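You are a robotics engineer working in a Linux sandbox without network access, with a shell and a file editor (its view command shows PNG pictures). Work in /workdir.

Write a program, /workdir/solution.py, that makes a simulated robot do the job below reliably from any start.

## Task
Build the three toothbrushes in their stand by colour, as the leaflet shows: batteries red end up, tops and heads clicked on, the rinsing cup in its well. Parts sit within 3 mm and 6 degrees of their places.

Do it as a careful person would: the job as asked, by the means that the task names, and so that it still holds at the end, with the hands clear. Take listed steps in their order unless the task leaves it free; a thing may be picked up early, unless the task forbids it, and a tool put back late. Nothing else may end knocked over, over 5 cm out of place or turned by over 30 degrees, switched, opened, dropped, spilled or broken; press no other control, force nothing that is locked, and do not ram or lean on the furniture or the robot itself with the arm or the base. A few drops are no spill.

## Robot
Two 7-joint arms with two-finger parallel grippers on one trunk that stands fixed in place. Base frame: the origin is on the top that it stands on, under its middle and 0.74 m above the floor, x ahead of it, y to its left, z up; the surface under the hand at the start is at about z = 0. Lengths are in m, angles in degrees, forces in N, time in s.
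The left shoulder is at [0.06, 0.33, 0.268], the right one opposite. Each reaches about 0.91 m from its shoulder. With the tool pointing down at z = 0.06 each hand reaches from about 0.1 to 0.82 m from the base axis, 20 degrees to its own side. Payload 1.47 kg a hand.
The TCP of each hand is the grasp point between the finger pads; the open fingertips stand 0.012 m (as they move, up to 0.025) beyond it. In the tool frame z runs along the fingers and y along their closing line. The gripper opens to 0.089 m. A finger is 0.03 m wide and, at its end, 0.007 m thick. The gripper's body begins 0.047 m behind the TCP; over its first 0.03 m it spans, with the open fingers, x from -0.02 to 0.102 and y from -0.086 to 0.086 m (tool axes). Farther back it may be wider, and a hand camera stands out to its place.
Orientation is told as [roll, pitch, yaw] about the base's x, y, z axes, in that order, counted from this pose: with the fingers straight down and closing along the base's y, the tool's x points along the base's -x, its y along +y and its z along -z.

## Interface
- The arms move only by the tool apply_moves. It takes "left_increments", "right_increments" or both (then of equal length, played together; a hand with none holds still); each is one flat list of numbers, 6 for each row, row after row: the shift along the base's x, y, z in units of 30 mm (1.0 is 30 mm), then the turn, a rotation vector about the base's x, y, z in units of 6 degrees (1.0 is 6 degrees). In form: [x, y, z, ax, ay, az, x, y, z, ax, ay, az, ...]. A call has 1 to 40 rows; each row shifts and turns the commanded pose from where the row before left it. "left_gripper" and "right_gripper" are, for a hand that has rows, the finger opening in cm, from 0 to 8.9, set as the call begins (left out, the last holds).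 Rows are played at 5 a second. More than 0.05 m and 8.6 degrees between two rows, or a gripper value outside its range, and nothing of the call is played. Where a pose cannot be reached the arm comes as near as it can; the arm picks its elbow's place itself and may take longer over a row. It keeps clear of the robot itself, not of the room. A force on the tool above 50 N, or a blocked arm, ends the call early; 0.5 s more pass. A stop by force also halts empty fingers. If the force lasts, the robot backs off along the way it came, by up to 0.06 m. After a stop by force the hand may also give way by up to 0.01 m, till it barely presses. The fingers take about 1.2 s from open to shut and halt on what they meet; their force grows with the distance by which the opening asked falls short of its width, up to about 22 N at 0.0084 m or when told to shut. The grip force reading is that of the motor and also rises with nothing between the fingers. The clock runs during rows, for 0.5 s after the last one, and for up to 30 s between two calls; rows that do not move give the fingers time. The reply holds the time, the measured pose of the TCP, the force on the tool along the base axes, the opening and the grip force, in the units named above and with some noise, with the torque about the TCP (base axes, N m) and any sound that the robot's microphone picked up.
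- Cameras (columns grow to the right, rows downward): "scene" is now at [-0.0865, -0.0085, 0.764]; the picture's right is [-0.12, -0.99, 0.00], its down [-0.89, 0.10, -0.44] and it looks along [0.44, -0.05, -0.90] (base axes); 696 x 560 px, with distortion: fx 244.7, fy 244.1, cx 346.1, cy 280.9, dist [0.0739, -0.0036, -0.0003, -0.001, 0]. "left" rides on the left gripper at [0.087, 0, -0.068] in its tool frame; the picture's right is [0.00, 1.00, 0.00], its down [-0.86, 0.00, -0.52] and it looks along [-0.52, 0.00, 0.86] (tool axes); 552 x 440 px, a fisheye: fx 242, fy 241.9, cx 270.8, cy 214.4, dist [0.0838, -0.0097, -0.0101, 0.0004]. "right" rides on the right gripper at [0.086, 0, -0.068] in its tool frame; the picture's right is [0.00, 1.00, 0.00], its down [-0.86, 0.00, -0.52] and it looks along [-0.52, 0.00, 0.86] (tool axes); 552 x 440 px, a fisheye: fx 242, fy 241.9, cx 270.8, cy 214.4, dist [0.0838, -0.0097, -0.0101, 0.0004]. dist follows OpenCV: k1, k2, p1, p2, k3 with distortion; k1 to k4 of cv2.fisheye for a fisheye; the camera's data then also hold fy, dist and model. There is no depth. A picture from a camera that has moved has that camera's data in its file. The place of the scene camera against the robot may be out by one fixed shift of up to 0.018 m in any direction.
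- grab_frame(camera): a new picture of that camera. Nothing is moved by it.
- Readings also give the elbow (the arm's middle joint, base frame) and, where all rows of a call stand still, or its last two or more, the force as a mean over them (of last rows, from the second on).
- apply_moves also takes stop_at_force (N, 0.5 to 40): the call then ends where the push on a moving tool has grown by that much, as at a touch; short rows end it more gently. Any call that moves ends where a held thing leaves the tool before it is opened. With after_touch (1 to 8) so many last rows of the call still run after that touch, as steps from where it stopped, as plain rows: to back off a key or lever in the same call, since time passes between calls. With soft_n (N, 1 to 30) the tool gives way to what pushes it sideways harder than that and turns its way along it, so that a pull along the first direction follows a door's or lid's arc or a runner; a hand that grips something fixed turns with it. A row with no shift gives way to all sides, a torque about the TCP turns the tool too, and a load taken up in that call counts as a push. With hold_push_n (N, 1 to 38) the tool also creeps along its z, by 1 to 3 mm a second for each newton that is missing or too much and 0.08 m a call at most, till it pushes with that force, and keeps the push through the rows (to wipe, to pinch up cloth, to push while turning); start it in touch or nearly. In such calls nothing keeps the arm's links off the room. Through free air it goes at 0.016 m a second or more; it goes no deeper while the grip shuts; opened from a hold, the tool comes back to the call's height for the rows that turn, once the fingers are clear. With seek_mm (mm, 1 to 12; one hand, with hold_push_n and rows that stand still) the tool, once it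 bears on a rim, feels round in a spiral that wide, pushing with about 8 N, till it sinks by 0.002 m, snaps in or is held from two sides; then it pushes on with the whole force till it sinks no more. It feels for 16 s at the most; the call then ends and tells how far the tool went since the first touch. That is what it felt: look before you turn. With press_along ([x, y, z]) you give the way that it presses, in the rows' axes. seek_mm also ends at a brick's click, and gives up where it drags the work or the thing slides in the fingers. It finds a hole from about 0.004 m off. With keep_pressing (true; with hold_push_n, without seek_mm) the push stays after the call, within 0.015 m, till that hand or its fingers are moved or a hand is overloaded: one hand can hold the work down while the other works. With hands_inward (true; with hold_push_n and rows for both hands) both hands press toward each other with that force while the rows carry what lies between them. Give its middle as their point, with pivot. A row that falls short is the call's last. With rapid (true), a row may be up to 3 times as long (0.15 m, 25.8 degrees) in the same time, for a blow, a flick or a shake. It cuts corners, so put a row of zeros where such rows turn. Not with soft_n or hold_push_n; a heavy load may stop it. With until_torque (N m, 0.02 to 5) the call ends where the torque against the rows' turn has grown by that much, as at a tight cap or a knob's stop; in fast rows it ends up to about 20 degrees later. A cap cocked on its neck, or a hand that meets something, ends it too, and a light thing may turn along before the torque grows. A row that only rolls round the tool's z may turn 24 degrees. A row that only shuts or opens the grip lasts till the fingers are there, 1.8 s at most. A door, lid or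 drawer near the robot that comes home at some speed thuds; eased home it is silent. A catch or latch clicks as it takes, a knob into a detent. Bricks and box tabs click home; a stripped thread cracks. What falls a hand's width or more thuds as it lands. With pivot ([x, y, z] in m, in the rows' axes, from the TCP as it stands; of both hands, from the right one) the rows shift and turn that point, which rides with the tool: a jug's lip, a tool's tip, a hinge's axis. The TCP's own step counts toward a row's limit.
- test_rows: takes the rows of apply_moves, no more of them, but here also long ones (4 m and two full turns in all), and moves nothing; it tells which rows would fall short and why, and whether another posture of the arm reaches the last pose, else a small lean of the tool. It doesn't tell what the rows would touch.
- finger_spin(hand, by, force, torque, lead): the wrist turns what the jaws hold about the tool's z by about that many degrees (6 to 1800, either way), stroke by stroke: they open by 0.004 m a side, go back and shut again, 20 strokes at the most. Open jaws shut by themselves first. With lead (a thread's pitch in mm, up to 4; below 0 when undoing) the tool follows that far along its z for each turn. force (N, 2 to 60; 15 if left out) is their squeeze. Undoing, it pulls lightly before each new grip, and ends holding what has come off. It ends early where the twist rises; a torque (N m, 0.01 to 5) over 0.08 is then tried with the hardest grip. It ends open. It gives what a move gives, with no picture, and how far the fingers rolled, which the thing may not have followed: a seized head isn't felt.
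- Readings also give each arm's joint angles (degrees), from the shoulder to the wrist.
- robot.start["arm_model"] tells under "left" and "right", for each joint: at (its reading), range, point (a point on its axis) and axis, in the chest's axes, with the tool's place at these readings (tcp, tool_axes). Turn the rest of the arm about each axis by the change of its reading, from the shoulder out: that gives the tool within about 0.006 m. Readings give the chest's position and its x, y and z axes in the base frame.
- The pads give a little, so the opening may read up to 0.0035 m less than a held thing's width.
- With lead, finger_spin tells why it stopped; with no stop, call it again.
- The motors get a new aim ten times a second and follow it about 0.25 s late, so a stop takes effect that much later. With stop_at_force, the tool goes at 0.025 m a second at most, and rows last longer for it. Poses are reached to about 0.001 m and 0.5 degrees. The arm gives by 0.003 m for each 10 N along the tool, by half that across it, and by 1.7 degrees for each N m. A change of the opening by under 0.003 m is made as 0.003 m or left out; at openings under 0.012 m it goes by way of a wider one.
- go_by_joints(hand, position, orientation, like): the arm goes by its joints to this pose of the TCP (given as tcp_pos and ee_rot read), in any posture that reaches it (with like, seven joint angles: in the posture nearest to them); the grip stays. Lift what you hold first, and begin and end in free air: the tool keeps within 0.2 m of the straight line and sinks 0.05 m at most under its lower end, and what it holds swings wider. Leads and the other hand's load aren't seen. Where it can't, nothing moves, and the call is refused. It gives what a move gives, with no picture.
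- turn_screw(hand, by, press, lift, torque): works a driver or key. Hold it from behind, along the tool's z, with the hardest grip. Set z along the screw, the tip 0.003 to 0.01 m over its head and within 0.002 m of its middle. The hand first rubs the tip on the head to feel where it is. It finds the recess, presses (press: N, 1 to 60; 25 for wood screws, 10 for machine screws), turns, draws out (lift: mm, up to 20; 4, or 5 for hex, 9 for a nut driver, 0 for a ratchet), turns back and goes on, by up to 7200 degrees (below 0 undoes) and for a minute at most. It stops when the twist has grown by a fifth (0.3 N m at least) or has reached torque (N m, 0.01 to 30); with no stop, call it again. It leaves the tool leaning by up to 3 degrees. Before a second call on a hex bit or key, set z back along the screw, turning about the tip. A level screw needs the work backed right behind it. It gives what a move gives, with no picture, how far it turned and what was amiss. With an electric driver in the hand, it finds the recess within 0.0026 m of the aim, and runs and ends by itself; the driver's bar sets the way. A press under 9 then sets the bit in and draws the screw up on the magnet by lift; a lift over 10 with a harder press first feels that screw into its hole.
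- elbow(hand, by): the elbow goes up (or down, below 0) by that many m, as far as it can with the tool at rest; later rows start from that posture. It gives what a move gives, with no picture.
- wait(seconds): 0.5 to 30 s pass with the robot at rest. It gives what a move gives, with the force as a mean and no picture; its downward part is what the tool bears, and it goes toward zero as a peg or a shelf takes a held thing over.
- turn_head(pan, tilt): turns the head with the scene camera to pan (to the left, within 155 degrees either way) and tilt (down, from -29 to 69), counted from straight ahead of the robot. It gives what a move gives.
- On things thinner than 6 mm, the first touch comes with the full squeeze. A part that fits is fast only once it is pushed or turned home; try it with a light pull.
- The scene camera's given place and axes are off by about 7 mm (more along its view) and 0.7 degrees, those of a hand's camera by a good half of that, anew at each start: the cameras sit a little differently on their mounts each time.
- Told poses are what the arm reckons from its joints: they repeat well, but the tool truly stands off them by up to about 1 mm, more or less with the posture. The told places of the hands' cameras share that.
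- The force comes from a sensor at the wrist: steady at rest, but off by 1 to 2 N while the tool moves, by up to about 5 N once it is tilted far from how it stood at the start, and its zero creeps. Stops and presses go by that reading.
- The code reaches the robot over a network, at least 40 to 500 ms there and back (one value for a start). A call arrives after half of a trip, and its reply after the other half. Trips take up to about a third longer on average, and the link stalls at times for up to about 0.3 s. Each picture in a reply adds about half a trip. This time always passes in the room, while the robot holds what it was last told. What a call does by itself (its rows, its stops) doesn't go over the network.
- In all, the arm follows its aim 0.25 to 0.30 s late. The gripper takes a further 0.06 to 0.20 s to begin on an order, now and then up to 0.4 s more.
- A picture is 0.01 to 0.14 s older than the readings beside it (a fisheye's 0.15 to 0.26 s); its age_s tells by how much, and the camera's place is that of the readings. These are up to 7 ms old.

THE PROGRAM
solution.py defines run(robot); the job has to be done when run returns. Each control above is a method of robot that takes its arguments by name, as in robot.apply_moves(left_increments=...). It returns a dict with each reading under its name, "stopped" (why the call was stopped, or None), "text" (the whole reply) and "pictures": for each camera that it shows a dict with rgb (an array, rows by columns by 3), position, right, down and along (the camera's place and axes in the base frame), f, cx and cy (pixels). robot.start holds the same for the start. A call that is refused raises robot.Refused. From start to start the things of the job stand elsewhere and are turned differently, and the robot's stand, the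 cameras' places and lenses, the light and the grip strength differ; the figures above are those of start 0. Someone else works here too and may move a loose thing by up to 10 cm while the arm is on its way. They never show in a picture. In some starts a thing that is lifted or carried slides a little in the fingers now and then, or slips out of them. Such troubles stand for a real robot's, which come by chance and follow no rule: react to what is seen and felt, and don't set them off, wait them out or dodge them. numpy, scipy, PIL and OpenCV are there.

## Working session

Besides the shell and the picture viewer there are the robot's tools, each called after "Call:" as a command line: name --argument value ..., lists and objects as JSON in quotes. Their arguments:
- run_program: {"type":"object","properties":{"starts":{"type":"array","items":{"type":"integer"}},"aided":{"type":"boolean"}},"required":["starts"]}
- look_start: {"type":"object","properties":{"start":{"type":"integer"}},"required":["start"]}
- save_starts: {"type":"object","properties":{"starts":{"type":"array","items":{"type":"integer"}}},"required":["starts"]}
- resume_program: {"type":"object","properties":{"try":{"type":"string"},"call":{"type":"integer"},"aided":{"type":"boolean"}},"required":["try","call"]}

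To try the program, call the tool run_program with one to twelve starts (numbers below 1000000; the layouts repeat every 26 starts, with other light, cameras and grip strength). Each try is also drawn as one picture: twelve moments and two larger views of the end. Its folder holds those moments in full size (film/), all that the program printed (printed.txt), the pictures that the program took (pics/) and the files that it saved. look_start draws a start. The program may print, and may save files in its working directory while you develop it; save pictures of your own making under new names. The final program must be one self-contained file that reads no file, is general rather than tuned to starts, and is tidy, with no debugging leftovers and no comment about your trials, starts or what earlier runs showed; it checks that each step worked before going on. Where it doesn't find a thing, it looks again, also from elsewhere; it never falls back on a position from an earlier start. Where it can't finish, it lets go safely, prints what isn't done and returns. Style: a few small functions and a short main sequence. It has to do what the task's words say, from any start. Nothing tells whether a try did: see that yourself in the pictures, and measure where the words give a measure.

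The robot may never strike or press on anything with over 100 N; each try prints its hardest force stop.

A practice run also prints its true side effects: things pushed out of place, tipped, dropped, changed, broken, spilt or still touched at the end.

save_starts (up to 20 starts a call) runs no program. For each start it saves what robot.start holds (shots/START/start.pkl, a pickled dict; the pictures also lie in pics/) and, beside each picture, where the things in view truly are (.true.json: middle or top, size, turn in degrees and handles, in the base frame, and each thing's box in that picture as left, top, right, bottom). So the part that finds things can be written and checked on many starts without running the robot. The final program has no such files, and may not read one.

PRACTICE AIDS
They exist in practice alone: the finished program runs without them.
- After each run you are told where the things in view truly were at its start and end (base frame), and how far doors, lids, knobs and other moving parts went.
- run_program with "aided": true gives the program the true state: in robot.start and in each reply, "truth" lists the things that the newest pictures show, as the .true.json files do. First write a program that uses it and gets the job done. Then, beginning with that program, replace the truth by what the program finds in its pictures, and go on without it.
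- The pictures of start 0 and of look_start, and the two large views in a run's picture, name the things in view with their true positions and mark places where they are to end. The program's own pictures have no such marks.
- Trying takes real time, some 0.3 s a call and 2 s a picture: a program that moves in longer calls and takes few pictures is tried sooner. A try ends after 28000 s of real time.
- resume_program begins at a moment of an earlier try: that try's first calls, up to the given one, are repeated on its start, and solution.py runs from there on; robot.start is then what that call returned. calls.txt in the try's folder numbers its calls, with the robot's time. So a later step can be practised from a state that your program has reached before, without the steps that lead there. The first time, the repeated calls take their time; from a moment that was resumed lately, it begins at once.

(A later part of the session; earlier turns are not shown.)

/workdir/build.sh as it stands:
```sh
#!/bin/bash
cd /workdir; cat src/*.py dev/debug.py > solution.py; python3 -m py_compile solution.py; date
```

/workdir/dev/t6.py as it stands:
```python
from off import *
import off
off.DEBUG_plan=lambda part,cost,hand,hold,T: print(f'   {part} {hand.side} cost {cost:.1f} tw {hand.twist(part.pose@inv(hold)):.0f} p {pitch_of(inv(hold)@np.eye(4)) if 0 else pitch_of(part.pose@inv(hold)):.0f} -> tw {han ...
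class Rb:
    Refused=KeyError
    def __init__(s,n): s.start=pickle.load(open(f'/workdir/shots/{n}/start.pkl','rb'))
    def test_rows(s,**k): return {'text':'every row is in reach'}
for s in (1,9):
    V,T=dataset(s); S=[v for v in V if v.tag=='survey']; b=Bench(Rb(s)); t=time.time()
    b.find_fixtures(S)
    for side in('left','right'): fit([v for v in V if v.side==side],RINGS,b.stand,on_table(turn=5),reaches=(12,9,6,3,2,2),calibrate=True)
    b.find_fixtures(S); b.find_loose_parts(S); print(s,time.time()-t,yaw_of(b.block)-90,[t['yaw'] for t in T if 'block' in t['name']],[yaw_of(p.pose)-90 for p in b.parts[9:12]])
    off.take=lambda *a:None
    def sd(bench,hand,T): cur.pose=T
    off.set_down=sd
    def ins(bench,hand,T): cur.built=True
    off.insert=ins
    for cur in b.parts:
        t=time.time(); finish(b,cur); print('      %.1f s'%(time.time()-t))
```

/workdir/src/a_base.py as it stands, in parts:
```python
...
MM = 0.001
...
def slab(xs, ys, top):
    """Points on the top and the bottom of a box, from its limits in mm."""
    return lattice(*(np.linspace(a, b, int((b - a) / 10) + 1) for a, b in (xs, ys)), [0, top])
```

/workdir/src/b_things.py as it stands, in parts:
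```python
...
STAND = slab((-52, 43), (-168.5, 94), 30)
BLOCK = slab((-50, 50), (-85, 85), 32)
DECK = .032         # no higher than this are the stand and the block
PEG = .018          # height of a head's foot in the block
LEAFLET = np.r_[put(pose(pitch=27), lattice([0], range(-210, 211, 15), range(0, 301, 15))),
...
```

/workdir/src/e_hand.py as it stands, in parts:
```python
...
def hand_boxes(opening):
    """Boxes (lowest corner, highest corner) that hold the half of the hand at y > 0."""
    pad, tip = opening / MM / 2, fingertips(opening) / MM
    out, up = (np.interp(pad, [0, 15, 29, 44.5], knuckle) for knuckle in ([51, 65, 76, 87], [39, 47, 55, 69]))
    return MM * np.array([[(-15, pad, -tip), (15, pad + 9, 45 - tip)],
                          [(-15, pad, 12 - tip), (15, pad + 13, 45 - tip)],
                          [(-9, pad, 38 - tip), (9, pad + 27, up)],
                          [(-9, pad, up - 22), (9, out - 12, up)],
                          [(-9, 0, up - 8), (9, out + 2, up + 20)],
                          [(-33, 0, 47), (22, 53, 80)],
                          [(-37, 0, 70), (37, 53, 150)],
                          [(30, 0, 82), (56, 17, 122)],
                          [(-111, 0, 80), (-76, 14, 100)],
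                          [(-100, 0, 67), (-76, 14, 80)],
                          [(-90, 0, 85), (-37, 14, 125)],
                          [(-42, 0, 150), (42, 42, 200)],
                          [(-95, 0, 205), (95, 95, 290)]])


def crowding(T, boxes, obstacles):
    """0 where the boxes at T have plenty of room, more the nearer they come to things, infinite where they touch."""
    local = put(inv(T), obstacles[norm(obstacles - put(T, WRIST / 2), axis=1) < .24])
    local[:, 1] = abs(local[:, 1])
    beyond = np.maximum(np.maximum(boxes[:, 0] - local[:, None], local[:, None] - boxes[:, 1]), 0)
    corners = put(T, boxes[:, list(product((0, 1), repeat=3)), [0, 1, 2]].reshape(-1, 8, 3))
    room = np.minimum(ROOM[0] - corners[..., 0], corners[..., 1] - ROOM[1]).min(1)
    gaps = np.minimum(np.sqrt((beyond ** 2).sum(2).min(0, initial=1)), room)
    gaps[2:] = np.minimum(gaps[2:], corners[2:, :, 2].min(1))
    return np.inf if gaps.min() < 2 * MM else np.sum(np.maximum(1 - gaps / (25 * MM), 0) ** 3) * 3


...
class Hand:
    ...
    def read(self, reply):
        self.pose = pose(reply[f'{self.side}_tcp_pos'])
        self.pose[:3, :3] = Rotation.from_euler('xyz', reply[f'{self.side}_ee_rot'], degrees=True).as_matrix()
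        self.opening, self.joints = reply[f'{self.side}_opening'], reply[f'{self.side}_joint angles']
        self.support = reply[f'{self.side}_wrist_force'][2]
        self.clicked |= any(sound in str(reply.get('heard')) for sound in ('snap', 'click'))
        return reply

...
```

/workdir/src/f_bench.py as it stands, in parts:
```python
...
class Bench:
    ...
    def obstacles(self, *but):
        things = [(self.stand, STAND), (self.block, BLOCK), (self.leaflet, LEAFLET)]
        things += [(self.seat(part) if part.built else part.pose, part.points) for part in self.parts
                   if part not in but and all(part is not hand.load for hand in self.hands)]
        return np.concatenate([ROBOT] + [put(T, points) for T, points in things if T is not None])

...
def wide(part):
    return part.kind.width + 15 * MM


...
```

View /workdir/v.png

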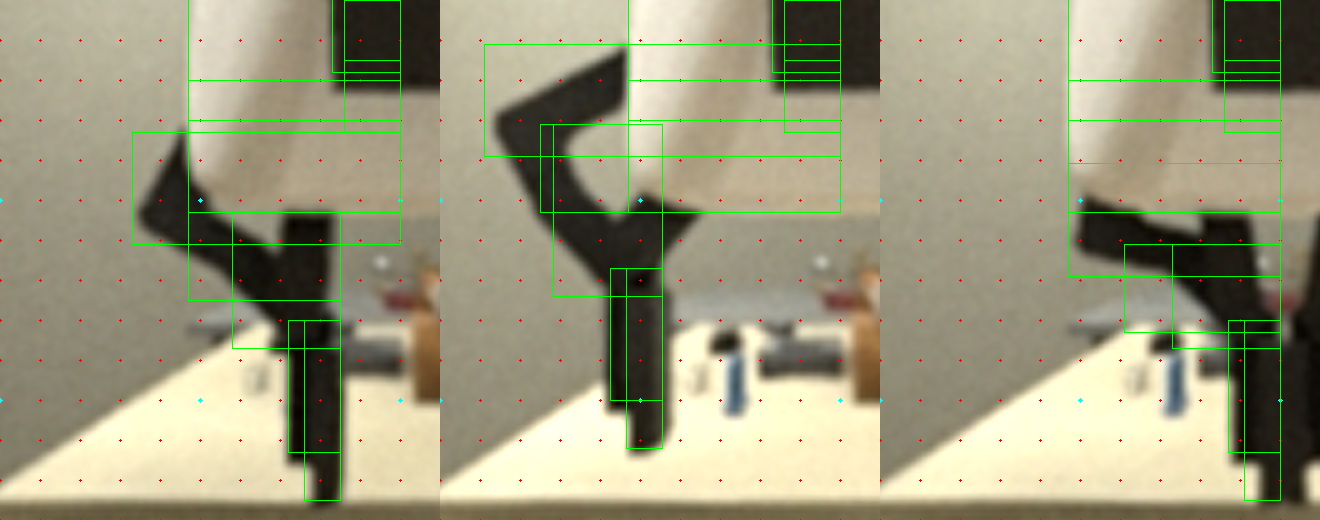

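```bash
cd /workdir; python3 - <<'E'
p='src/e_hand.py'; s=open(p).read()
old=s[s.index("    out, up = (np.interp"):s.index("                          [(-33, 0, 47)")]
new='''    out, bend, up = (np.interp(pad, [0, 15, 29, 44.5], link) for link in ([51, 65, 76, 87], [31, 32, 39, 48], [37, 43, 52, 66]))
    ys = np.linspace(pad + 13, out, 6)
    zs = np.interp((ys[1:] + ys[:-1]) / 2, [ys[0], pad + 30, out], [42 - tip, bend, up])
    return MM * np.array([[(-15, pad, -tip), (15, pad + 9, 45 - tip)],
                          [(-15, pad, 10 - tip), (15, pad + 13, 45 - tip)],
                          *([(-9, inner, z), (9, outer, up + 24)] for inner, outer, z in zip([pad, *ys[1:]], ys[1:], zs)),
'''
s=s.replace(old,new)
open(p,'w').write(s)
p='src/b_things.py'; s=open(p).read()
s=s.replace("BLOCK = slab((-50, 50), (-85, 85), 32)\nDECK = .032         # no higher than this are the stand and the block","BLOCK = slab((-50, 50), (-85, 85), 15)\nDECK = .032         # no higher than this are the stand and the block's pegs")
s=s.replace("# height of a head's foot in the block","# height of a head's foot on its peg")
open(p,'w').write(s)
p='src/f_bench.py'; s=open(p).read()
s=s.replace("(self.block, BLOCK), (self.leaflet","(self.block, BLOCK * [1, 1, 2]), (self.leaflet")
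open(p,'w').write(s)
E
cd dev; python3 t7.py | head -12; python3 t6.py
```

```text
blue head [ 0.45 -0.31  0.02] [-27.26  -0.36  18.  ]
[inf, np.float64(0.0)] [236, 186] inf
  end [np.float64(0.0), np.float64(0.0)] [251, 232] 0.23572032748600336
[inf, np.float64(1.3)] [56, 6] inf
  end [np.float64(0.0), np.float64(0.0)] [71, 52] 0.23572032748600336
pink head [ 0.44 -0.36  0.02] [-26.55  49.42  18.  ]
[inf, np.float64(0.0)] [238, 178] inf
  end [np.float64(0.0), np.float64(0.0)] [254, 226] 0.23572032748600513
[inf, np.float64(1.8)] [58, -2] inf
  end [np.float64(0.0), np.float64(0.0)] [74, 46] 0.23572032748600513
green head [ 0.45 -0.26  0.02] [-27.59 -49.94  18.  ]
[inf, np.float64(0.0)] [234, 193] 9.685737908802357
1 12.949947595596313 87.33169442894106 [-93.0] [np.float64(-92.66830557105894), np.float64(-92.66830557105892), np.float64(-92.6683055710589)]
   blue grip right cost 0.0 tw 204 p -0 -> tw 202 p -0 [0.24 0.02]
      0.6 s
   pink grip left cost 0.0 tw 146 p -0 -> tw 149 p -0 [ 0.25 -0.04]
      0.7 s
   green grip left cost 0.0 tw 167 p -0 -> tw 166 p -0 [ 0.26 -0.09]
      0.9 s
   blue battery (red end up) right cost 0.0 tw 160 p -0 -> tw 157 p -0 [0.24 0.02]
      0.7 s
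   pink battery (red end up) left cost 0.7 tw 171 p 20 -> tw 178 p 20 [ 0.25 -0.04]
      0.4 s
   green battery (red end up) right cost 1.8 tw 182 p -20 -> tw 175 p -20 [ 0.26 -0.09]
      0.3 s
   blue top left cost 3.4 tw 211 p -0 -> tw 229 p -0 [0.35 0.25]
   blue top right cost 3.9 tw 231 p 55 -> tw 291 p -39 [0.32 0.24]
   blue top left cost 0.2 tw 49 p -0 -> tw 71 p -0 [0.24 0.02]
      2.5 s
   pink top left cost 4.2 tw 212 p -35 -> tw 55 p 59 [0.28 0.16]
   pink top left cost 0.9 tw 248 p -0 -> tw 134 p -0 [ 0.25 -0.04]
      2.1 s
   green top left cost 3.8 tw 89 p 55 -> tw 73 p -39 [0.44 0.2 ]
   green top left cost 0.9 tw 49 p -0 -> tw 166 p -0 [ 0.26 -0.09]
      2.5 s
no hand can take the blue head to its place; looking againTraceback (most recent call last):
  File "/workdir/dev/t6.py", line 19, in <module>
    t=time.time(); finish(b,cur); print('      %.1f s'%(time.time()-t))
                   ~~~~~~^^^^^^^
  File "<string>", line 947, in finish
  File "<string>", line 935, in recover
  File "<string>", line 562, in play
AttributeError: 'Rb' object has no attribute 'apply_moves'
```

```bash
cd /workdir; sed -i 's/    return part.kind.width + 15 \* MM/    return 1.15 * part.kind.width + 10 * MM/' src/f_bench.py; sed -i 's/np.inf if gaps.min() < 2 \* MM/np.inf if gaps.min() < 1.5 * MM/' src/e_hand.py; cd dev; python3 t6.py | grep -v ' s$'
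```

```text
1 16.218215465545654 87.33169442894106 [-93.0] [np.float64(-92.66830557105894), np.float64(-92.66830557105892), np.float64(-92.6683055710589)]
   blue grip right cost 0.0 tw 204 p -0 -> tw 202 p -0 [0.24 0.02]
   pink grip left cost 0.0 tw 146 p -0 -> tw 149 p -0 [ 0.25 -0.04]
   green grip left cost 0.0 tw 167 p -0 -> tw 166 p -0 [ 0.26 -0.09]
   blue battery (red end up) right cost 0.0 tw 160 p -0 -> tw 157 p -0 [0.24 0.02]
   pink battery (red end up) left cost 0.7 tw 171 p 20 -> tw 178 p 20 [ 0.25 -0.04]
   green battery (red end up) right cost 1.8 tw 182 p -20 -> tw 175 p -20 [ 0.26 -0.09]
   blue top left cost 3.4 tw 211 p -0 -> tw 229 p -0 [0.35 0.25]
   blue top right cost 3.9 tw 231 p 55 -> tw 291 p -39 [0.32 0.24]
   blue top left cost 0.2 tw 49 p -0 -> tw 71 p -0 [0.24 0.02]
   pink top left cost 4.2 tw 212 p -35 -> tw 55 p 59 [0.28 0.16]
   pink top left cost 0.9 tw 248 p -0 -> tw 134 p -0 [ 0.25 -0.04]
   green top left cost 3.8 tw 89 p 55 -> tw 73 p -39 [0.44 0.2 ]
   green top left cost 0.9 tw 49 p -0 -> tw 166 p -0 [ 0.26 -0.09]
   blue head right cost 7.9 tw 186 p -0 -> tw 232 p -0 [0.24 0.02]
   pink head right cost 4.4 tw 178 p -0 -> tw 226 p -0 [ 0.25 -0.04]
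   green head right cost 4.8 tw 13 p -0 -> tw 39 p -0 [ 0.26 -0.09]
   yellow cup right cost 0.7 tw 251 p -20 -> tw 250 p -20 [ 0.27 -0.16]
9 13.827292203903198 79.54335688079158 [-101.0] [np.float64(-100.45664311920841), np.float64(-100.45664311920841), np.float64(-100.45664311920841)]
   blue grip left cost 0.0 tw 167 p -0 -> tw 174 p -0 [ 0.23 -0.12]
   pink grip right cost 2.3 tw 132 p 20 -> tw 115 p 20 [ 0.25 -0.07]
   green grip left cost 0.0 tw 122 p -0 -> tw 119 p -0 [ 0.26 -0.01]
   blue battery (red end up) left cost 0.0 tw 47 p -0 -> tw 54 p -0 [ 0.23 -0.12]
   pink battery (red end up) right cost 0.0 tw 177 p -0 -> tw 175 p -0 [ 0.25 -0.07]
   green battery (red end up) right cost 0.0 tw 174 p -0 -> tw 178 p -0 [ 0.26 -0.01]
   blue top left cost 3.0 tw 156 p 0 -> tw 272 p -0 [0.56 0.29]
   blue top left cost 3.8 tw 68 p 55 -> tw 81 p -39 [0.56 0.32]
   blue top left cost 0.6 tw 301 p -0 -> tw 204 p -0 [ 0.23 -0.12]
   pink top left cost 6.5 tw 275 p 50 -> tw 267 p -44 [0.4  0.16]
   pink top left cost 0.7 tw 147 p -0 -> tw 169 p -0 [ 0.25 -0.07]
   green top left cost 5.8 tw 11 p -35 -> tw 49 p 59 [0.48 0.24]
   green top left cost 0.7 tw 102 p -0 -> tw 164 p -0 [ 0.26 -0.01]
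   blue head right cost 8.3 tw 202 p -0 -> tw 65 p -0 [ 0.23 -0.12]
   pink head right cost 4.5 tw 196 p -0 -> tw 70 p -0 [ 0.25 -0.07]
   green head right cost 4.4 tw 28 p -0 -> tw 253 p -0 [ 0.26 -0.01]
   yellow cup right cost 0.7 tw 142 p -20 -> tw 142 p -20 [0.28 0.06]
```

```bash
cd /workdir; ./build.sh
```

```text
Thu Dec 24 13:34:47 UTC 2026
```

Call:
run_program --starts '[1]' --aided true

```text
start 1: the program crashed; ended at 838 s after 601 calls; force stops 0; side effects: none; picture: runs/012_start1/film.png
truly, at the start (base frame, m): toothbrush stand middle [0.25, -0.072, 0.015], turned -79.0 degrees; rinsing cup middle [0.293, -0.472, 0.041], turned -76.0 degrees; blue brush grip middle [0.25, 0.159, 0.037], turned 37.0 degrees; battery middle [0.429, -0.153, 0.025], turned -38.0 degrees; pink brush grip middle [0.367, 0.065, 0.037], turned -101.0 degrees; battery middle [0.211, -0.363, 0.025], turned 109.0 degrees; green brush grip middle [0.363, 0.005, 0.037], turned -125.0 degrees; battery middle [0.139, -0.241, 0.025], turned 173.0 degrees; blue motor top middle [0.27, 0.272, 0.014], turned -163.0 degrees; blue brush head middle [0.444, -0.309, 0.054], turned -93.0 degrees; pink motor top middle [0.327, 0.119, 0.014], turned 6.0 degrees; pink brush head middle [0.442, -0.359, 0.054], turned -93.0 degrees; green motor top middle [0.429, 0.208, 0.014], turned 102.0 degrees; green brush head middle [0.447, -0.259, 0.054], turned -93.0 degrees; parts block middle [0.418, -0.308, 0.016], turned -93.0 degrees; leaflet middle [0.601, -0.043, 0.133], turned -94.0 degrees
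truly, at the end (base frame, m): toothbrush stand middle [0.25, -0.072, 0.015], turned -79.0 degrees; rinsing cup middle [0.293, -0.472, 0.041], turned -76.0 degrees; blue brush grip middle [0.235, 0.024, 0.047], turned 17.0 degrees; battery middle [0.26, -0.093, 0.071], turned -14.0 degrees; pink brush grip middle [0.248, -0.034, 0.047], turned -119.0 degrees; green brush grip middle [0.259, -0.093, 0.047], turned -145.0 degrees; blue motor top middle [0.235, 0.024, 0.113], turned -89.0 degrees; blue brush head middle [0.444, -0.309, 0.054], turned -93.0 degrees; pink motor top middle [0.248, -0.034, 0.113], turned -80.0 degrees; pink brush head middle [0.442, -0.359, 0.054], turned -93.0 degrees; green motor top middle [0.389, 0.258, 0.014], turned -144.0 degrees; green brush head middle [0.447, -0.259, 0.054], turned -93.0 degrees; parts block middle [0.418, -0.308, 0.016], turned -93.0 degrees
et where it was going; looking again
the left hand did not get where it was going; looking again
the left hand did not get where it was going; looking again
the left hand did not get where it was going; looking again
the left hand did not get where it was going; looking again
the left hand did not get where it was going; looking again
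the left hand did not get where it was going; looking again
the left hand did not get where it was going; looking again
the left hand did not get where it was going; looking again
the left hand did not get where it was going; looking again
the left hand did not get where it was going; looking again
the left hand did not get where it was going; looking again
the left hand did not get where it was going; looking again
the left hand did not get where it was going; looking again
the left hand did not get where it was going; looking again
the left hand did not get where it was going; looking again
the left hand did not get where it was going; looking again
the left hand did not get where it was going; looking again
the left hand did not get where it was going; looking again
the left hand did not get where it was going; looking again
the left hand did not get where it was going; looking again
the left hand did not get where it was going; looking again
the left hand did not get where it was going; looking again
the left hand did not get where it was going; looking again
the left hand did not get where it was going; looking again
the left hand did not get where it was going; looking again
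the left hand did not get where it was going; looking again
the left hand did not get where it was going; looking again
the left hand did not get where it was going; looking again
the left hand did not get where it was going; looking again
Traceback (most recent call last):
  File "solution.py", line 1024, in run
    try: _run(Spy(robot))
         ~~~~^^^^^^^^^^^^
  File "solution.py", line 965, in run
    bench.fly(hand, hand.rest)
    ~~~~~~~~~^^^^^^^^^^^^^^^^^
  File "solution.py", line 668, in fly
    hand.move(leg, **options)
    ~~~~~~~~~^^^^^^^^^^^^^^^^
  File "solution.py", line 578, in move
    raise Setback(f'the {self.side} hand did not get where it was going')
<run_path>.Setback: the left hand did not get where it was going
```

```bash
cd /workdir; head -150 runs/012_start1/log.txt | cut -c1-220
```

```text
 122.0 #72    test: right hand would fall short: row 4, 5, 6, 7, 8, 9, 10, 11, 12, 13, 14 (row 4: the arm would meet the other arm; short by 0.009 m and 0.0 degrees; no clear posture reaches
 122.0 #73    test: right hand would fall short: row 4, 5, 6, 7, 8, 9, 10, 11, 12, 13, 14 (row 4: the arm would meet the other arm; short by 0.058 m and 8.0 degrees; no clear posture reaches
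 122.0 #74    test: right hand would fall short: row 4, 5, 6, 7, 8, 9, 10, 11, 12, 13, 14 (row 4: the arm would meet the other arm; short by 0.072 m and 13.0 degrees; no clear posture reache
 122.0 #75    test: right hand would fall short: row 4, 5, 6, 7, 8, 9, 10, 11, 12, 13, 14 (row 4: the arm would meet the other arm; short by 0.074 m and 15.0 degrees; no clear posture reache
 122.0 #76    test: right hand would fall short: row 4, 5, 6, 7, 8, 9, 10, 11, 12, 13, 14 (row 4: the arm would meet the other arm; short by 0.074 m and 17.0 degrees; no clear posture reache
 122.0 #77    test: right hand would fall short: row 4, 5, 6, 7, 8, 9, 10, 11, 12, 13, 14 (row 4: the arm would meet the other arm; short by 0.028 m and 1.0 degrees; no clear posture reaches
 122.0 #78    test: right hand would fall short: row 4, 5, 6, 7, 8, 9, 10, 11, 12, 13, 14 (row 4: the arm would meet the other arm; short by 0.035 m and 3.0 degrees; no clear posture reaches
 122.0 #79    test: right hand would fall short: row 4, 5, 6, 7, 8, 9, 10, 11, 12, 13, 14 (row 4: the arm would meet the other arm; short by 0.047 m and 6.0 degrees; no clear posture reaches
 122.0 #80    test: right hand would fall short: row 4, 5, 6, 7, 8, 9, 10, 11, 12, 13, 14 (row 4: the arm would meet the other arm; short by 0.067 m and 10.0 degrees; no clear posture reache
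 122.0 #81    test: right hand would fall short: row 4, 5, 6, 7, 8, 9, 10, 11, 12, 13, 14 (row 4: the arm would meet the other arm; short by 0.038 m and 3.0 degrees; no clear posture reaches
 122.0 #82    test: right hand would fall short: row 4, 5, 6, 7, 8, 9, 10, 11, 12, 13, 14 (row 4: the arm would meet the other arm; short by 0.036 m and 2.0 degrees; no clear posture reaches
 122.0 #83    test: right hand would fall short: row 5, 6, 7, 8, 9, 10, 11, 12, 13, 14 (row 5: the arm would meet the other arm; short by 0.117 m and 3.0 degrees; no clear posture reaches th
 122.0 #84    test: right hand would fall short: row 5, 6, 7, 8, 9, 10, 11, 12, 13, 14 (row 5: the arm would meet the other arm; short by 0.12 m and 0.0 degrees; no clear posture reaches the
 122.0 #85    test: right hand would fall short: row 4, 5, 6, 7, 8, 9, 10, 11, 12, 13, 14 (row 4: the arm would meet the other arm; short by 0.074 m and 18.0 degrees; no clear posture reache
 122.0 #86    test: right hand would fall short: row 4, 5, 6, 7, 8, 9, 10, 11, 12, 13, 14 (row 4: the arm would meet the other arm; short by 0.009 m and 0.0 degrees; no clear posture reaches
 122.0 #87    test: right hand would fall short: row 4, 5, 6, 7, 8, 9, 10, 11, 12, 13, 14 (row 4: the arm would meet the other arm; short by 0.022 m and 1.0 degrees; no clear posture reaches
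 122.0 #88    test: right hand would fall short: row 4, 5, 6, 7, 8, 9, 10, 11, 12, 13, 14 (row 4: the arm would meet the other arm; short by 0.037 m and 4.0 degrees; no clear posture reaches
 122.0 #89    test: right hand would fall short: row 4, 5, 6, 7, 8, 9, 10, 11, 12, 13, 14 (row 4: the arm would meet the other arm; short by 0.067 m and 18.0 degrees; no clear posture reache
 122.0 #90    test: right hand would fall short: row 4, 5, 6, 7, 8, 9, 10, 11, 12, 13, 14 (row 4: the arm would meet the other arm; short by 0.009 m and 3.0 degrees; no clear posture reaches
 122.0 #91 PLAN blue grip left cost 0.5 from (25.2 15.8 6.5) tw 222 p -0 to (23.8 2.4 7.5) tw 221 p -0
 145.9 #95   seen blue grip 0.60 (252.4 157.0 0.0) true-est (-2.4 2.0 0.0) tilt 0
 154.6 #100   held grasped o 29.6 true-est (-2.4 1.1 -0.0) tilt 0 in hand (2.4 -1.1 0.0)
 160.5 #105   held over o 29.6 true-est (-1.5 1.5 -0.5) tilt 0 in hand (1.9 -0.9 -0.5)
 160.5 #105   stand box 0.62 (-6.1 -2.6) 0.1 rings 0.91 (-0.9 -1.4) -0.1
 169.7 #112    txt: stopped in row 8 (left hand): the force on the tool changed by as much as was asked; the commanded pose now lies on the row's line, as far along as the tool got
 169.7 #112   lowered foot (237.8 22.3 9.8) Fz 0.7 o 29.6 clicked False
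 169.7 #112   eased foot (237.8 22.3 9.8) Fz 0.7 o 29.6 clicked False
 174.3 #116   seen blue grip 0.83 (237.2 21.6 10.0) true-est (-1.2 2.4 -0.0) tilt 0
 174.3 #117 PLAN pink grip left cost 0.0 from (36.8 6.4 6.5) tw 146 p -0 to (24.8 -3.6 7.5) tw 149 p -0
 180.9 #122   seen pink grip 0.67 (368.6 64.0 0.0) true-est (-1.6 1.0 0.0) tilt 0
 189.6 #127   held grasped o 29.9 true-est (-1.1 1.1 -0.0) tilt 0 in hand (1.4 0.8 -0.0)
 196.5 #133   held over o 29.9 true-est (-0.6 2.2 -0.2) tilt 0 in hand (2.2 0.8 -0.2)
 196.5 #133   stand box 0.98 (0.6 -0.5) 0.1 rings 0.88 (-0.0 0.3) 0.2
 203.5 #138    txt: stopped in row 8 (left hand): the force on the tool changed by as much as was asked; the commanded pose now lies on the row's line, as far along as the tool got
 203.5 #138   lowered foot (248.0 -36.4 10.1) Fz 0.6 o 29.9 clicked False
 203.5 #138   eased foot (248.0 -36.4 10.1) Fz 0.6 o 29.9 clicked False
 208.0 #142   seen pink grip 0.71 (248.9 -36.4 10.7) true-est (-0.9 2.4 -0.7) tilt 0
 208.0 #143 PLAN green grip left cost 0.0 from (36.5 0.4 6.5) tw 167 p -0 to (26.0 -9.5 7.5) tw 166 p -0
 213.2 #147   seen green grip 0.77 (365.2 2.9 0.0) true-est (-2.2 2.1 0.0) tilt 0
 221.9 #152   held grasped o 29.6 true-est (-1.8 2.4 -0.0) tilt 0 in hand (2.9 0.4 -0.0)
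 228.5 #158   held over o 29.6 true-est (-1.2 2.9 -0.4) tilt 0 in hand (3.1 0.7 -0.4)
 228.5 #158   stand box 0.91 (1.0 -0.8) -0.1 rings 0.73 (0.4 -0.3) -0.2
 237.8 #165    txt: stopped in row 8 (left hand): the force on the tool changed by as much as was asked; the commanded pose now lies on the row's line, as far along as the tool got
 237.8 #165   lowered foot (260.2 -95.6 10.0) Fz 0.4 o 29.6 clicked False
 237.8 #165   eased foot (260.2 -95.6 10.0) Fz 0.4 o 29.6 clicked False
 242.4 #169   seen green grip 0.74 (260.5 -94.5 10.5) true-est (-1.5 1.5 -0.5) tilt 0
 242.4 #170    test: right hand would fall short: row 8, 9, 10, 11, 12 (row 8: the arm would meet the other arm; short by 0.086 m and 19.0 degrees; no clear posture reaches the last pose from
 242.4 #171    test: right hand would fall short: row 8, 9, 10, 11, 12 (row 8: the arm would meet the other arm; short by 0.094 m and 17.0 degrees; no clear posture reaches the last pose from
 242.4 #172    test: right hand would fall short: row 8, 9, 10, 11, 12 (row 8: the arm would meet the other arm; short by 0.102 m and 19.0 degrees; no clear posture reaches the last pose from
 242.4 #173    test: right hand would fall short: row 8, 9, 10, 11, 12 (row 8: the arm would meet the other arm; short by 0.112 m and 21.0 degrees; no clear posture reaches the last pose from
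 242.4 #174    test: right hand would fall short: row 8, 9, 10, 11, 12 (row 8: the arm would meet the other arm; short by 0.072 m and 15.0 degrees; no clear posture reaches the last pose from
 242.4 #175    test: right hand would fall short: row 7, 8, 9, 10, 11, 12 (row 7: the arm would meet the other arm; short by 0.009 m and 1.0 degrees; no clear posture reaches the last pose fr
 242.4 #176    test: right hand would fall short: row 8, 9, 10, 11, 12 (row 8: the arm would meet the other arm; short by 0.105 m and 19.0 degrees; no clear posture reaches the last pose from
 242.4 #177    test: right hand would fall short: row 8, 9, 10, 11, 12 (row 8: the arm would meet the other arm; short by 0.069 m and 12.0 degrees; no clear posture reaches the last pose from
 242.4 #178    test: right hand would fall short: row 7, 8, 9, 10, 11, 12 (row 7: the arm would meet the other arm; short by 0.049 m and 7.0 degrees; no clear posture reaches the last pose fr
 242.4 #179 PLAN blue battery (red end up) left cost 2.4 from (21.3 -35.8 5.8) tw 146 p 35 to (23.9 2.8 10.4) tw 108 p 35
 249.8 #183   seen blue battery (red end up) 0.38 (212.3 -365.2 0.0) true-est (-1.3 2.2 0.0) tilt 0
 249.8 #183 PRINT the blue battery (red end up) is not where it was; looking again
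 302.5 #216 PLAN blue battery (red end up) left cost 0.7 from (14.3 -24.0 5.9) tw 283 p -20 to (24.0 2.7 10.5) tw 282 p -20
 324.2 #222   seen blue battery (red end up) 0.61 (139.8 -244.2 0.0) true-est (-0.8 3.2 0.0) tilt 0
 333.0 #227   held grasped o 13.9 true-est (0.3 2.0 -0.0) tilt 1 in hand (-1.2 -1.5 0.4)
 340.1 #232   held over o 13.9 true-est (-0.3 2.2 1.8) tilt 0 in hand (-0.9 -1.4 2.2)
 340.1 #232   seen blue grip 0.82 (237.4 21.4 10.0) true-est (-1.4 2.6 0.0) tilt 0
 349.8 #239    txt: stopped in row 11 (left hand): the force on the tool changed by as much as was asked; the commanded pose now lies on the row's line, as far along as the tool got
 349.8 #239   lowered foot (237.0 21.5 53.7) Fz 0.8 o 13.9 clicked False
 349.8 #239   eased foot (237.0 21.5 53.7) Fz 0.8 o 13.9 clicked False
 354.3 #243   seen blue battery (red end up) 1.00 (239.0 23.0 46.6) true-est (-2.0 2.0 -0.6) tilt 0
 354.3 #244    test: right hand would fall short: row 11 (row 11: the arm would meet the other arm; short by 0.025 m and 0.0 degrees; no clear posture reaches the last pose from here; it does
 354.3 #245    test: right hand would fall short: row 11 (row 11: the arm would meet the other arm; short by 0.026 m and 0.0 degrees; no clear posture reaches the last pose from here; it does
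 354.3 #246    test: right hand would fall short: row 11 (row 11: the arm would meet the other arm; short by 0.025 m and 0.0 degrees; no clear posture reaches the last pose from here; it does
 354.3 #247    test: right hand would fall short: row 11 (row 11: the arm would meet the other arm; short by 0.023 m and 0.0 degrees; no clear posture reaches the last pose from here; it does
 354.3 #248    test: right hand would fall short: row 11 (row 11: the arm would meet the other arm; short by 0.028 m and 0.0 degrees; no clear posture reaches the last pose from here; it does
 354.3 #249    test: right hand would fall short: row 11 (row 11: the arm would meet the other arm; short by 0.023 m and 0.0 degrees; no clear posture reaches the last pose from here; it does
 354.3 #250    test: right hand would fall short: row 11 (row 11: the arm would meet the other arm; short by 0.022 m and 0.0 degrees; no clear posture reaches the last pose from here; it does
 354.3 #251    test: right hand would fall short: row 11 (row 11: the arm would meet the other arm; short by 0.023 m and 0.0 degrees; no clear posture reaches the last pose from here; it does
 354.3 #252    test: right hand would fall short: row 11 (row 11: the arm would meet the other arm; short by 0.022 m and 0.0 degrees; no clear posture reaches the last pose from here; it does
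 354.3 #253    test: right hand would fall short: row 12 (row 12: the arm would meet the other arm; short by 0.029 m and 0.0 degrees; no clear posture reaches the last pose from here; it does
 354.3 #254    test: right hand would fall short: row 11 (row 11: the arm would meet the other arm; short by 0.023 m and 0.0 degrees; no clear posture reaches the last pose from here; it does
 354.3 #255    test: right hand would fall short: row 11 (row 11: the arm would meet the other arm; short by 0.022 m and 0.0 degrees; no clear posture reaches the last pose from here; it does
 354.3 #256    test: right hand would fall short: row 11 (row 11: the arm would meet the other arm; short by 0.029 m and 0.0 degrees; no clear posture reaches the last pose from here; it does
 354.3 #257    test: right hand would fall short: row 12 (row 12: the arm would meet the other arm; short by 0.029 m and 0.0 degrees; no clear posture reaches the last pose from here; it does
 354.3 #258    test: right hand would fall short: row 11 (row 11: the arm would meet the other arm; short by 0.023 m and 0.0 degrees; no clear posture reaches the last pose from here; it does
 354.3 #259    test: right hand would fall short: row 11 (row 11: the arm would meet the other arm; short by 0.028 m and 0.0 degrees; no clear posture reaches the last pose from here; it does
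 354.3 #260    test: right hand would fall short: row 11 (row 11: the arm would meet the other arm; short by 0.023 m and 0.0 degrees; no clear posture reaches the last pose from here; it does
 354.3 #261    test: right hand would fall short: row 12 (row 12: the arm would meet the other arm; short by 0.023 m and 0.0 degrees; no clear posture reaches the last pose from here; it does
 354.3 #262    test: right hand would fall short: row 12 (row 12: the arm would meet the other arm; short by 0.029 m and 0.0 degrees; no clear posture reaches the last pose from here; it does
 354.3 #263 PLAN pink battery (red end up) left cost 0.7 from (43.0 -15.1 5.9) tw 137 p 20 to (24.9 -3.2 10.5) tw 141 p 20
 366.6 #268   seen pink battery (red end up) 0.38 (431.4 -155.0 0.0) true-est (-2.4 2.0 0.0) tilt 0
 366.6 #268 PRINT the pink battery (red end up) is not where it was; looking again
 415.6 #299 PLAN pink battery (red end up) right cost 1.8 from (21.5 -36.4 5.9) tw 182 p -20 to (25.0 -3.2 10.5) tw 169 p -20
 434.4 #303   seen pink battery (red end up) 0.67 (211.4 -363.6 0.0) true-est (-0.4 0.6 0.0) tilt 0
 443.2 #308   held grasped o 13.9 true-est (-0.9 0.7 -0.0) tilt 1 in hand (1.0 -0.4 -0.4)
 450.7 #313   held over o 13.9 true-est (-0.7 -0.8 0.6) tilt 1 in hand (1.2 -0.4 0.2)
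 450.7 #313   seen pink grip 0.78 (249.2 -34.9 10.0) true-est (-1.2 0.9 0.0) tilt 0
 460.3 #320    txt: stopped in row 11 (right hand): the force on the tool changed by as much as was asked; the commanded pose now lies on the row's line, as far along as the tool got
 460.3 #320   lowered foot (249.6 -34.9 52.7) Fz 1.1 o 13.9 clicked False
 460.3 #320   eased foot (249.6 -34.9 52.7) Fz 1.1 o 13.9 clicked False
 464.7 #324   seen pink battery (red end up) 0.62 (248.6 -34.6 45.0) true-est (-1.6 -0.4 1.0) tilt 0
 464.7 #325 PLAN green battery (red end up) right cost 0.0 from (43.0 -15.4 6.0) tw 145 p -0 to (26.1 -9.5 10.6) tw 144 p -0
 471.4 #330   seen green battery (red end up) 0.47 (430.5 -152.9 0.0) true-est (-1.5 -0.1 0.0) tilt 0
 480.4 #335   held grasped o 13.9 true-est (-1.2 -0.7 1.0) tilt 1 in hand (1.2 -0.7 1.0)
 486.7 #340   held over o 13.9 true-est (-0.0 -0.9 1.0) tilt 1 in hand (0.9 0.1 1.0)
 486.7 #340   seen green grip 0.75 (260.5 -93.1 10.0) true-est (-1.5 0.1 0.0) tilt 0
 496.5 #347    txt: stopped in row 12 (right hand): the force on the tool changed by as much as was asked; the commanded pose now lies on the row's line, as far along as the tool got
 496.5 #347   lowered foot (260.3 -93.4 49.6) Fz 1.9 o 13.9 clicked False
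 496.5 #347   eased foot (260.3 -93.4 49.6) Fz 1.9 o 13.9 clicked False
 501.1 #351   seen green battery (red end up) 0.97 (260.6 -93.7 44.2) true-est (-0.6 0.7 1.8) tilt 0
 501.1 #352 PLAN blue top left cost 3.3 from (28.3 27.2 2.7) tw 211 p -0 to (36.3 28.2 2.7) tw 219 p 0
 513.6 #358   seen blue top 0.75 (307.3 280.2 16.0) true-est (-1.9 2.4 0.6) tilt 94
 522.3 #363   held grasped o 29.6 true-est (-2.3 0.7 0.6) tilt 94 in hand (2.0 -1.3 0.6)
 527.8 #368   held set o 29.6 true-est (-2.3 1.1 0.5) tilt 94 in hand (1.4 -2.1 0.5)
 530.6 #369    txt: stopped in row 9 (left hand): the force on the tool changed by as much as was asked; the commanded pose now lies on the row's line, as far along as the tool got
 534.0 #372    test: right hand would fall short: row 7, 8, 9, 10, 11, 12, 13, 14, 15, 16, 17 (row 7: the arm would meet the other arm; short by 0.041 m and 9.0 degrees; another posture of th
 534.0 #373    test: right hand would fall short: row 7, 8, 9, 10, 11, 12, 13, 14, 15, 16 (row 7: the arm would meet the other arm; short by 0.022 m and 1.0 degrees; another posture of the ar
 534.0 #374    test: right hand would fall short: row 7, 8, 9, 10, 11, 12, 13, 14, 15, 16, 17, 18 (row 7: the arm would meet the other arm; short by 0.045 m and 10.0 degrees; another posture 
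 534.0 #375    test: right hand would fall short: row 7, 8, 9, 10, 11, 12, 13, 14, 15, 16, 17, 18 (row 7: the arm would meet the other arm; short by 0.022 m and 1.0 degrees; another posture o
 534.0 #376    test: right hand would fall short: row 7, 8, 9, 10, 11, 12, 13, 14, 15, 16, 17 (row 7: the arm would meet the other arm; short by 0.038 m and 9.0 degrees; another posture of th
 534.0 #377 PLAN blue top left cost 6.8 from (35.8 27.9 3.2) tw 65 p -35 to (36.0 29.8 3.1) tw 59 p 59
 545.3 #381   seen blue top 0.95 (387.1 291.5 16.0) true-est (-2.6 1.0 0.6) tilt 94
 554.1 #386   held grasped o 29.6 true-est (-2.7 0.2 0.6) tilt 94 in hand (-1.5 1.5 1.8)
 563.6 #390    elbow left [-0.0152, 0.6049, 0.3531] [-115.   70.   73.  150.  -24.   50.  -99.]
 564.8 #392   held set o 29.6 true-est (-1.9 0.8 0.6) tilt 2 dyaw -9 in hand (-0.1 1.9 1.0)
 567.7 #393    txt: stopped in row 10 (left hand): the force on the tool changed by as much as was asked; the commanded pose now lies on the row's line, as far along as the tool got
 567.7 #393    elbow left [-0.0009, 0.6112, 0.344] [-112.   71.   67.  149.  -27.   47. -101.]
 569.6 #394    elbow left [-0.0009, 0.6112, 0.344] [-112.   71.   67.  149.  -27.   47. -101.]
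 571.1 #396 PLAN blue top left cost 0.2 from (36.0 28.0 4.5) tw 189 p -0 to (23.8 2.3 12.1) tw 71 p -0
 581.0 #400   seen blue top 0.82 (360.6 279.1 0.0) true-est (-2.6 1.9 0.0) tilt 0 dyaw -9
 589.7 #405   held grasped o 29.6 true-est (-2.6 0.8 0.0) tilt 0 dyaw -9 in hand (2.6 -0.8 0.0)
 599.0 #410   held over o 29.6 true-est (0.3 1.3 -0.1) tilt 0 dyaw -9 in hand (0.5 1.3 -0.1)
 599.0 #410   seen blue grip 0.49 (237.5 22.3 10.0) true-est (-1.5 1.7 0.0) tilt 0
 603.8 #413    txt: stopped in row 8 (left hand): the force on the tool changed by as much as was asked; the commanded pose now lies on the row's line, as far along as the tool got
 603.8 #413   lowered foot (237.2 21.7 77.7) Fz 0.8 o 29.6 clicked False
 606.1 #414    txt: heard: snap
 606.1 #414   pressed foot (239.0 21.1 76.3) Fz 24.9 o 29.6 clicked True
 608.7 #416   eased foot (237.5 21.7 76.5) Fz 0.4 o 29.6 clicked True
 613.2 #420   seen blue top 0.76 (236.9 22.2 75.9) true-est (-1.9 1.8 0.1) tilt 0 dyaw -10 face -10.5 0.65
 613.2 #421 PLAN pink top left cost 4.2 from (32.6 11.6 3.1) tw 211 p -40 to (36.0 9.8 3.3) tw 96 p 54
 625.1 #427   seen pink top 0.89 (292.4 113.0 16.0) true-est (-2.2 2.5 0.6) tilt 94
 633.8 #432   held grasped o 29.9 true-est (-2.2 1.4 0.6) tilt 94 in hand (1.9 -1.6 -0.8)
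 644.1 #437   held set o 29.9 true-est (-0.1 0.9 -0.6) tilt 2 dyaw 0 in hand (1.0 0.1 0.3)
 646.9 #438    txt: stopped in row 9 (left hand): the force on the tool changed by as much as was asked; the commanded pose now lies on the row's line, as far along as the tool got
 650.3 #441 PLAN pink top left cost 0.9 from (36.0 8.0 4.5) tw 280 p -0 to (24.9 -3.6 12.1) tw 134 p -0
 657.9 #445   seen pink top 0.91 (360.2 80.2 0.0) true-est (-0.2 0.8 0.0) tilt 0 dyaw 0
 666.7 #450   held grasped o 29.6 true-est (0.5 -0.1 -0.0) tilt 0 dyaw -1 in hand (-0.2 0.5 -0.0)
 676.9 #456   held over o 29.6 true-est (-0.1 -0.5 0.4) tilt 0 dyaw -1 in hand (-0.5 -0.0 0.4)
 676.9 #456   seen pink grip 0.62 (248.8 -33.3 10.0) true-est (-1.8 -1.7 0.0) tilt 0
 683.8 #461    txt: stopped in row 8 (left hand): the force on the tool changed by as much as was asked; the commanded pose now lies on the row's line, as far along as the tool got
 683.8 #461   lowered foot (248.3 -33.6 77.2) Fz 1.5 o 29.6 clicked False
 686.1 #462    txt: heard: snap
 686.1 #462   pressed foot (247.8 -34.4 75.9) Fz 24.0 o 29.6 clicked True
```

```bash
cd /workdir; sed -n 151,175p runs/012_start1/log.txt | cut -c1-260; grep -n -m3 'test:' runs/012_start1/log.txt >/dev/null; sed -n '72p;495,520p' runs/012_start1/calls.txt | cut -c1-200
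```

```text
 690.1 #465   eased foot (248.2 -33.7 76.2) Fz 0.9 o 29.6 clicked True
 694.6 #469   seen pink top 0.69 (247.9 -36.5 78.2) true-est (0.1 2.5 -2.2) tilt 0 dyaw -1 face -1.3 0.62
 694.6 #470    test: left hand would fall short: row 3, 4, 5, 6, 7, 8, 9, 10, 11, 12 (row 3: joint 6, 7 at its end (1 is at the shoulder); short by 0.012 m and 2.0 degrees; another posture of
 694.6 #471 PLAN green top left cost 4.0 from (43.2 20.2 3.1) tw 277 p -40 to (47.1 26.5 3.3) tw 277 p 54
 707.3 #476   seen green top 0.94 (438.0 170.7 16.0) true-est (-1.7 1.1 0.6) tilt 94
 717.2 #480 PRINT the fingers did not close on the green top; looking again
 723.8 #484    txt: left hand out of reach, approached as far as the arm can: row 10 (row 10: joint 5, 6 at its end (1 is at the shoulder); short by 0.002 m and 4.0 degrees)
 723.8 #484 PRINT the left hand did not get where it was going; looking again
 729.1 #488    txt: left hand out of reach, approached as far as the arm can: row 1 (row 1: joint 5, 6 at its end (1 is at the shoulder); short by 0.004 m and 7.0 degrees)
 729.1 #488 PRINT the left hand did not get where it was going; looking again
 731.8 #491    txt: left hand out of reach, approached as far as the arm can: row 1 (row 1: joint 5, 6 at its end (1 is at the shoulder); short by 0.004 m and 6.0 degrees)
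 731.8 #491 PRINT the left hand did not get where it was going; looking again
 734.6 #494    txt: left hand out of reach, approached as far as the arm can: row 1 (row 1: joint 5, 6 at its end (1 is at the shoulder); short by 0.003 m and 6.0 degrees)
 734.6 #494 PRINT the left hand did not get where it was going; looking again
 739.8 #498    txt: left hand out of reach, approached as far as the arm can: row 1 (row 1: joint 5, 6 at its end (1 is at the shoulder); short by 0.004 m and 8.0 degrees)
 739.8 #498 PRINT the left hand did not get where it was going; looking again
 742.6 #501    txt: left hand out of reach, approached as far as the arm can: row 1 (row 1: joint 5, 6 at its end (1 is at the shoulder); short by 0.003 m and 6.0 degrees)
 742.6 #501 PRINT the left hand did not get where it was going; looking again
 742.6 #502 PLAN blue head right cost 8.0 from (44.6 -31.0 6.2) tw 186 p -0 to (23.8 2.3 17.8) tw 232 p -0
 743.7 #503    txt: left hand out of reach, approached as far as the arm can: row 1 (row 1: joint 5, 6 at its end (1 is at the shoulder); short by 0.017 m and 0.0 degrees)
 744.6 #504    txt: left hand out of reach, approached as far as the arm can: row 1 (row 1: joint 5, 6 at its end (1 is at the shoulder); short by 0.017 m and 0.0 degrees)
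 744.6 #504 PRINT the left hand did not get where it was going; looking again
 749.9 #508    txt: left hand out of reach, approached as far as the arm can: row 1 (row 1: joint 5, 6 at its end (1 is at the shoulder); short by 0.004 m and 8.0 degrees)
 749.9 #508 PRINT the left hand did not get where it was going; looking again
 752.6 #511    txt: left hand out of reach, approached as far as the arm can: row 1 (row 1: joint 5, 6 at its end (1 is at the shoulder); short by 0.004 m and 6.0 degrees)
72 134.4 s test_rows
495 735.5 s apply_moves
496 736.4 s apply_moves
497 738.1 s apply_moves
498 739.8 s apply_moves
499 740.8 s apply_moves
500 741.7 s apply_moves
501 742.6 s apply_moves
502 742.8 s test_rows
503 743.7 s apply_moves
504 744.6 s apply_moves
505 745.5 s apply_moves
506 746.4 s apply_moves
507 748.1 s apply_moves
508 749.9 s apply_moves
509 750.8 s apply_moves
510 751.7 s apply_moves
511 752.6 s apply_moves
512 753.5 s apply_moves
513 754.4 s apply_moves
514 755.3 s apply_moves
515 756.2 s apply_moves
516 757.2 s apply_moves
517 758.1 s apply_moves
518 759.0 s apply_moves
519 759.9 s apply_moves
520 760.8 s apply_moves
```

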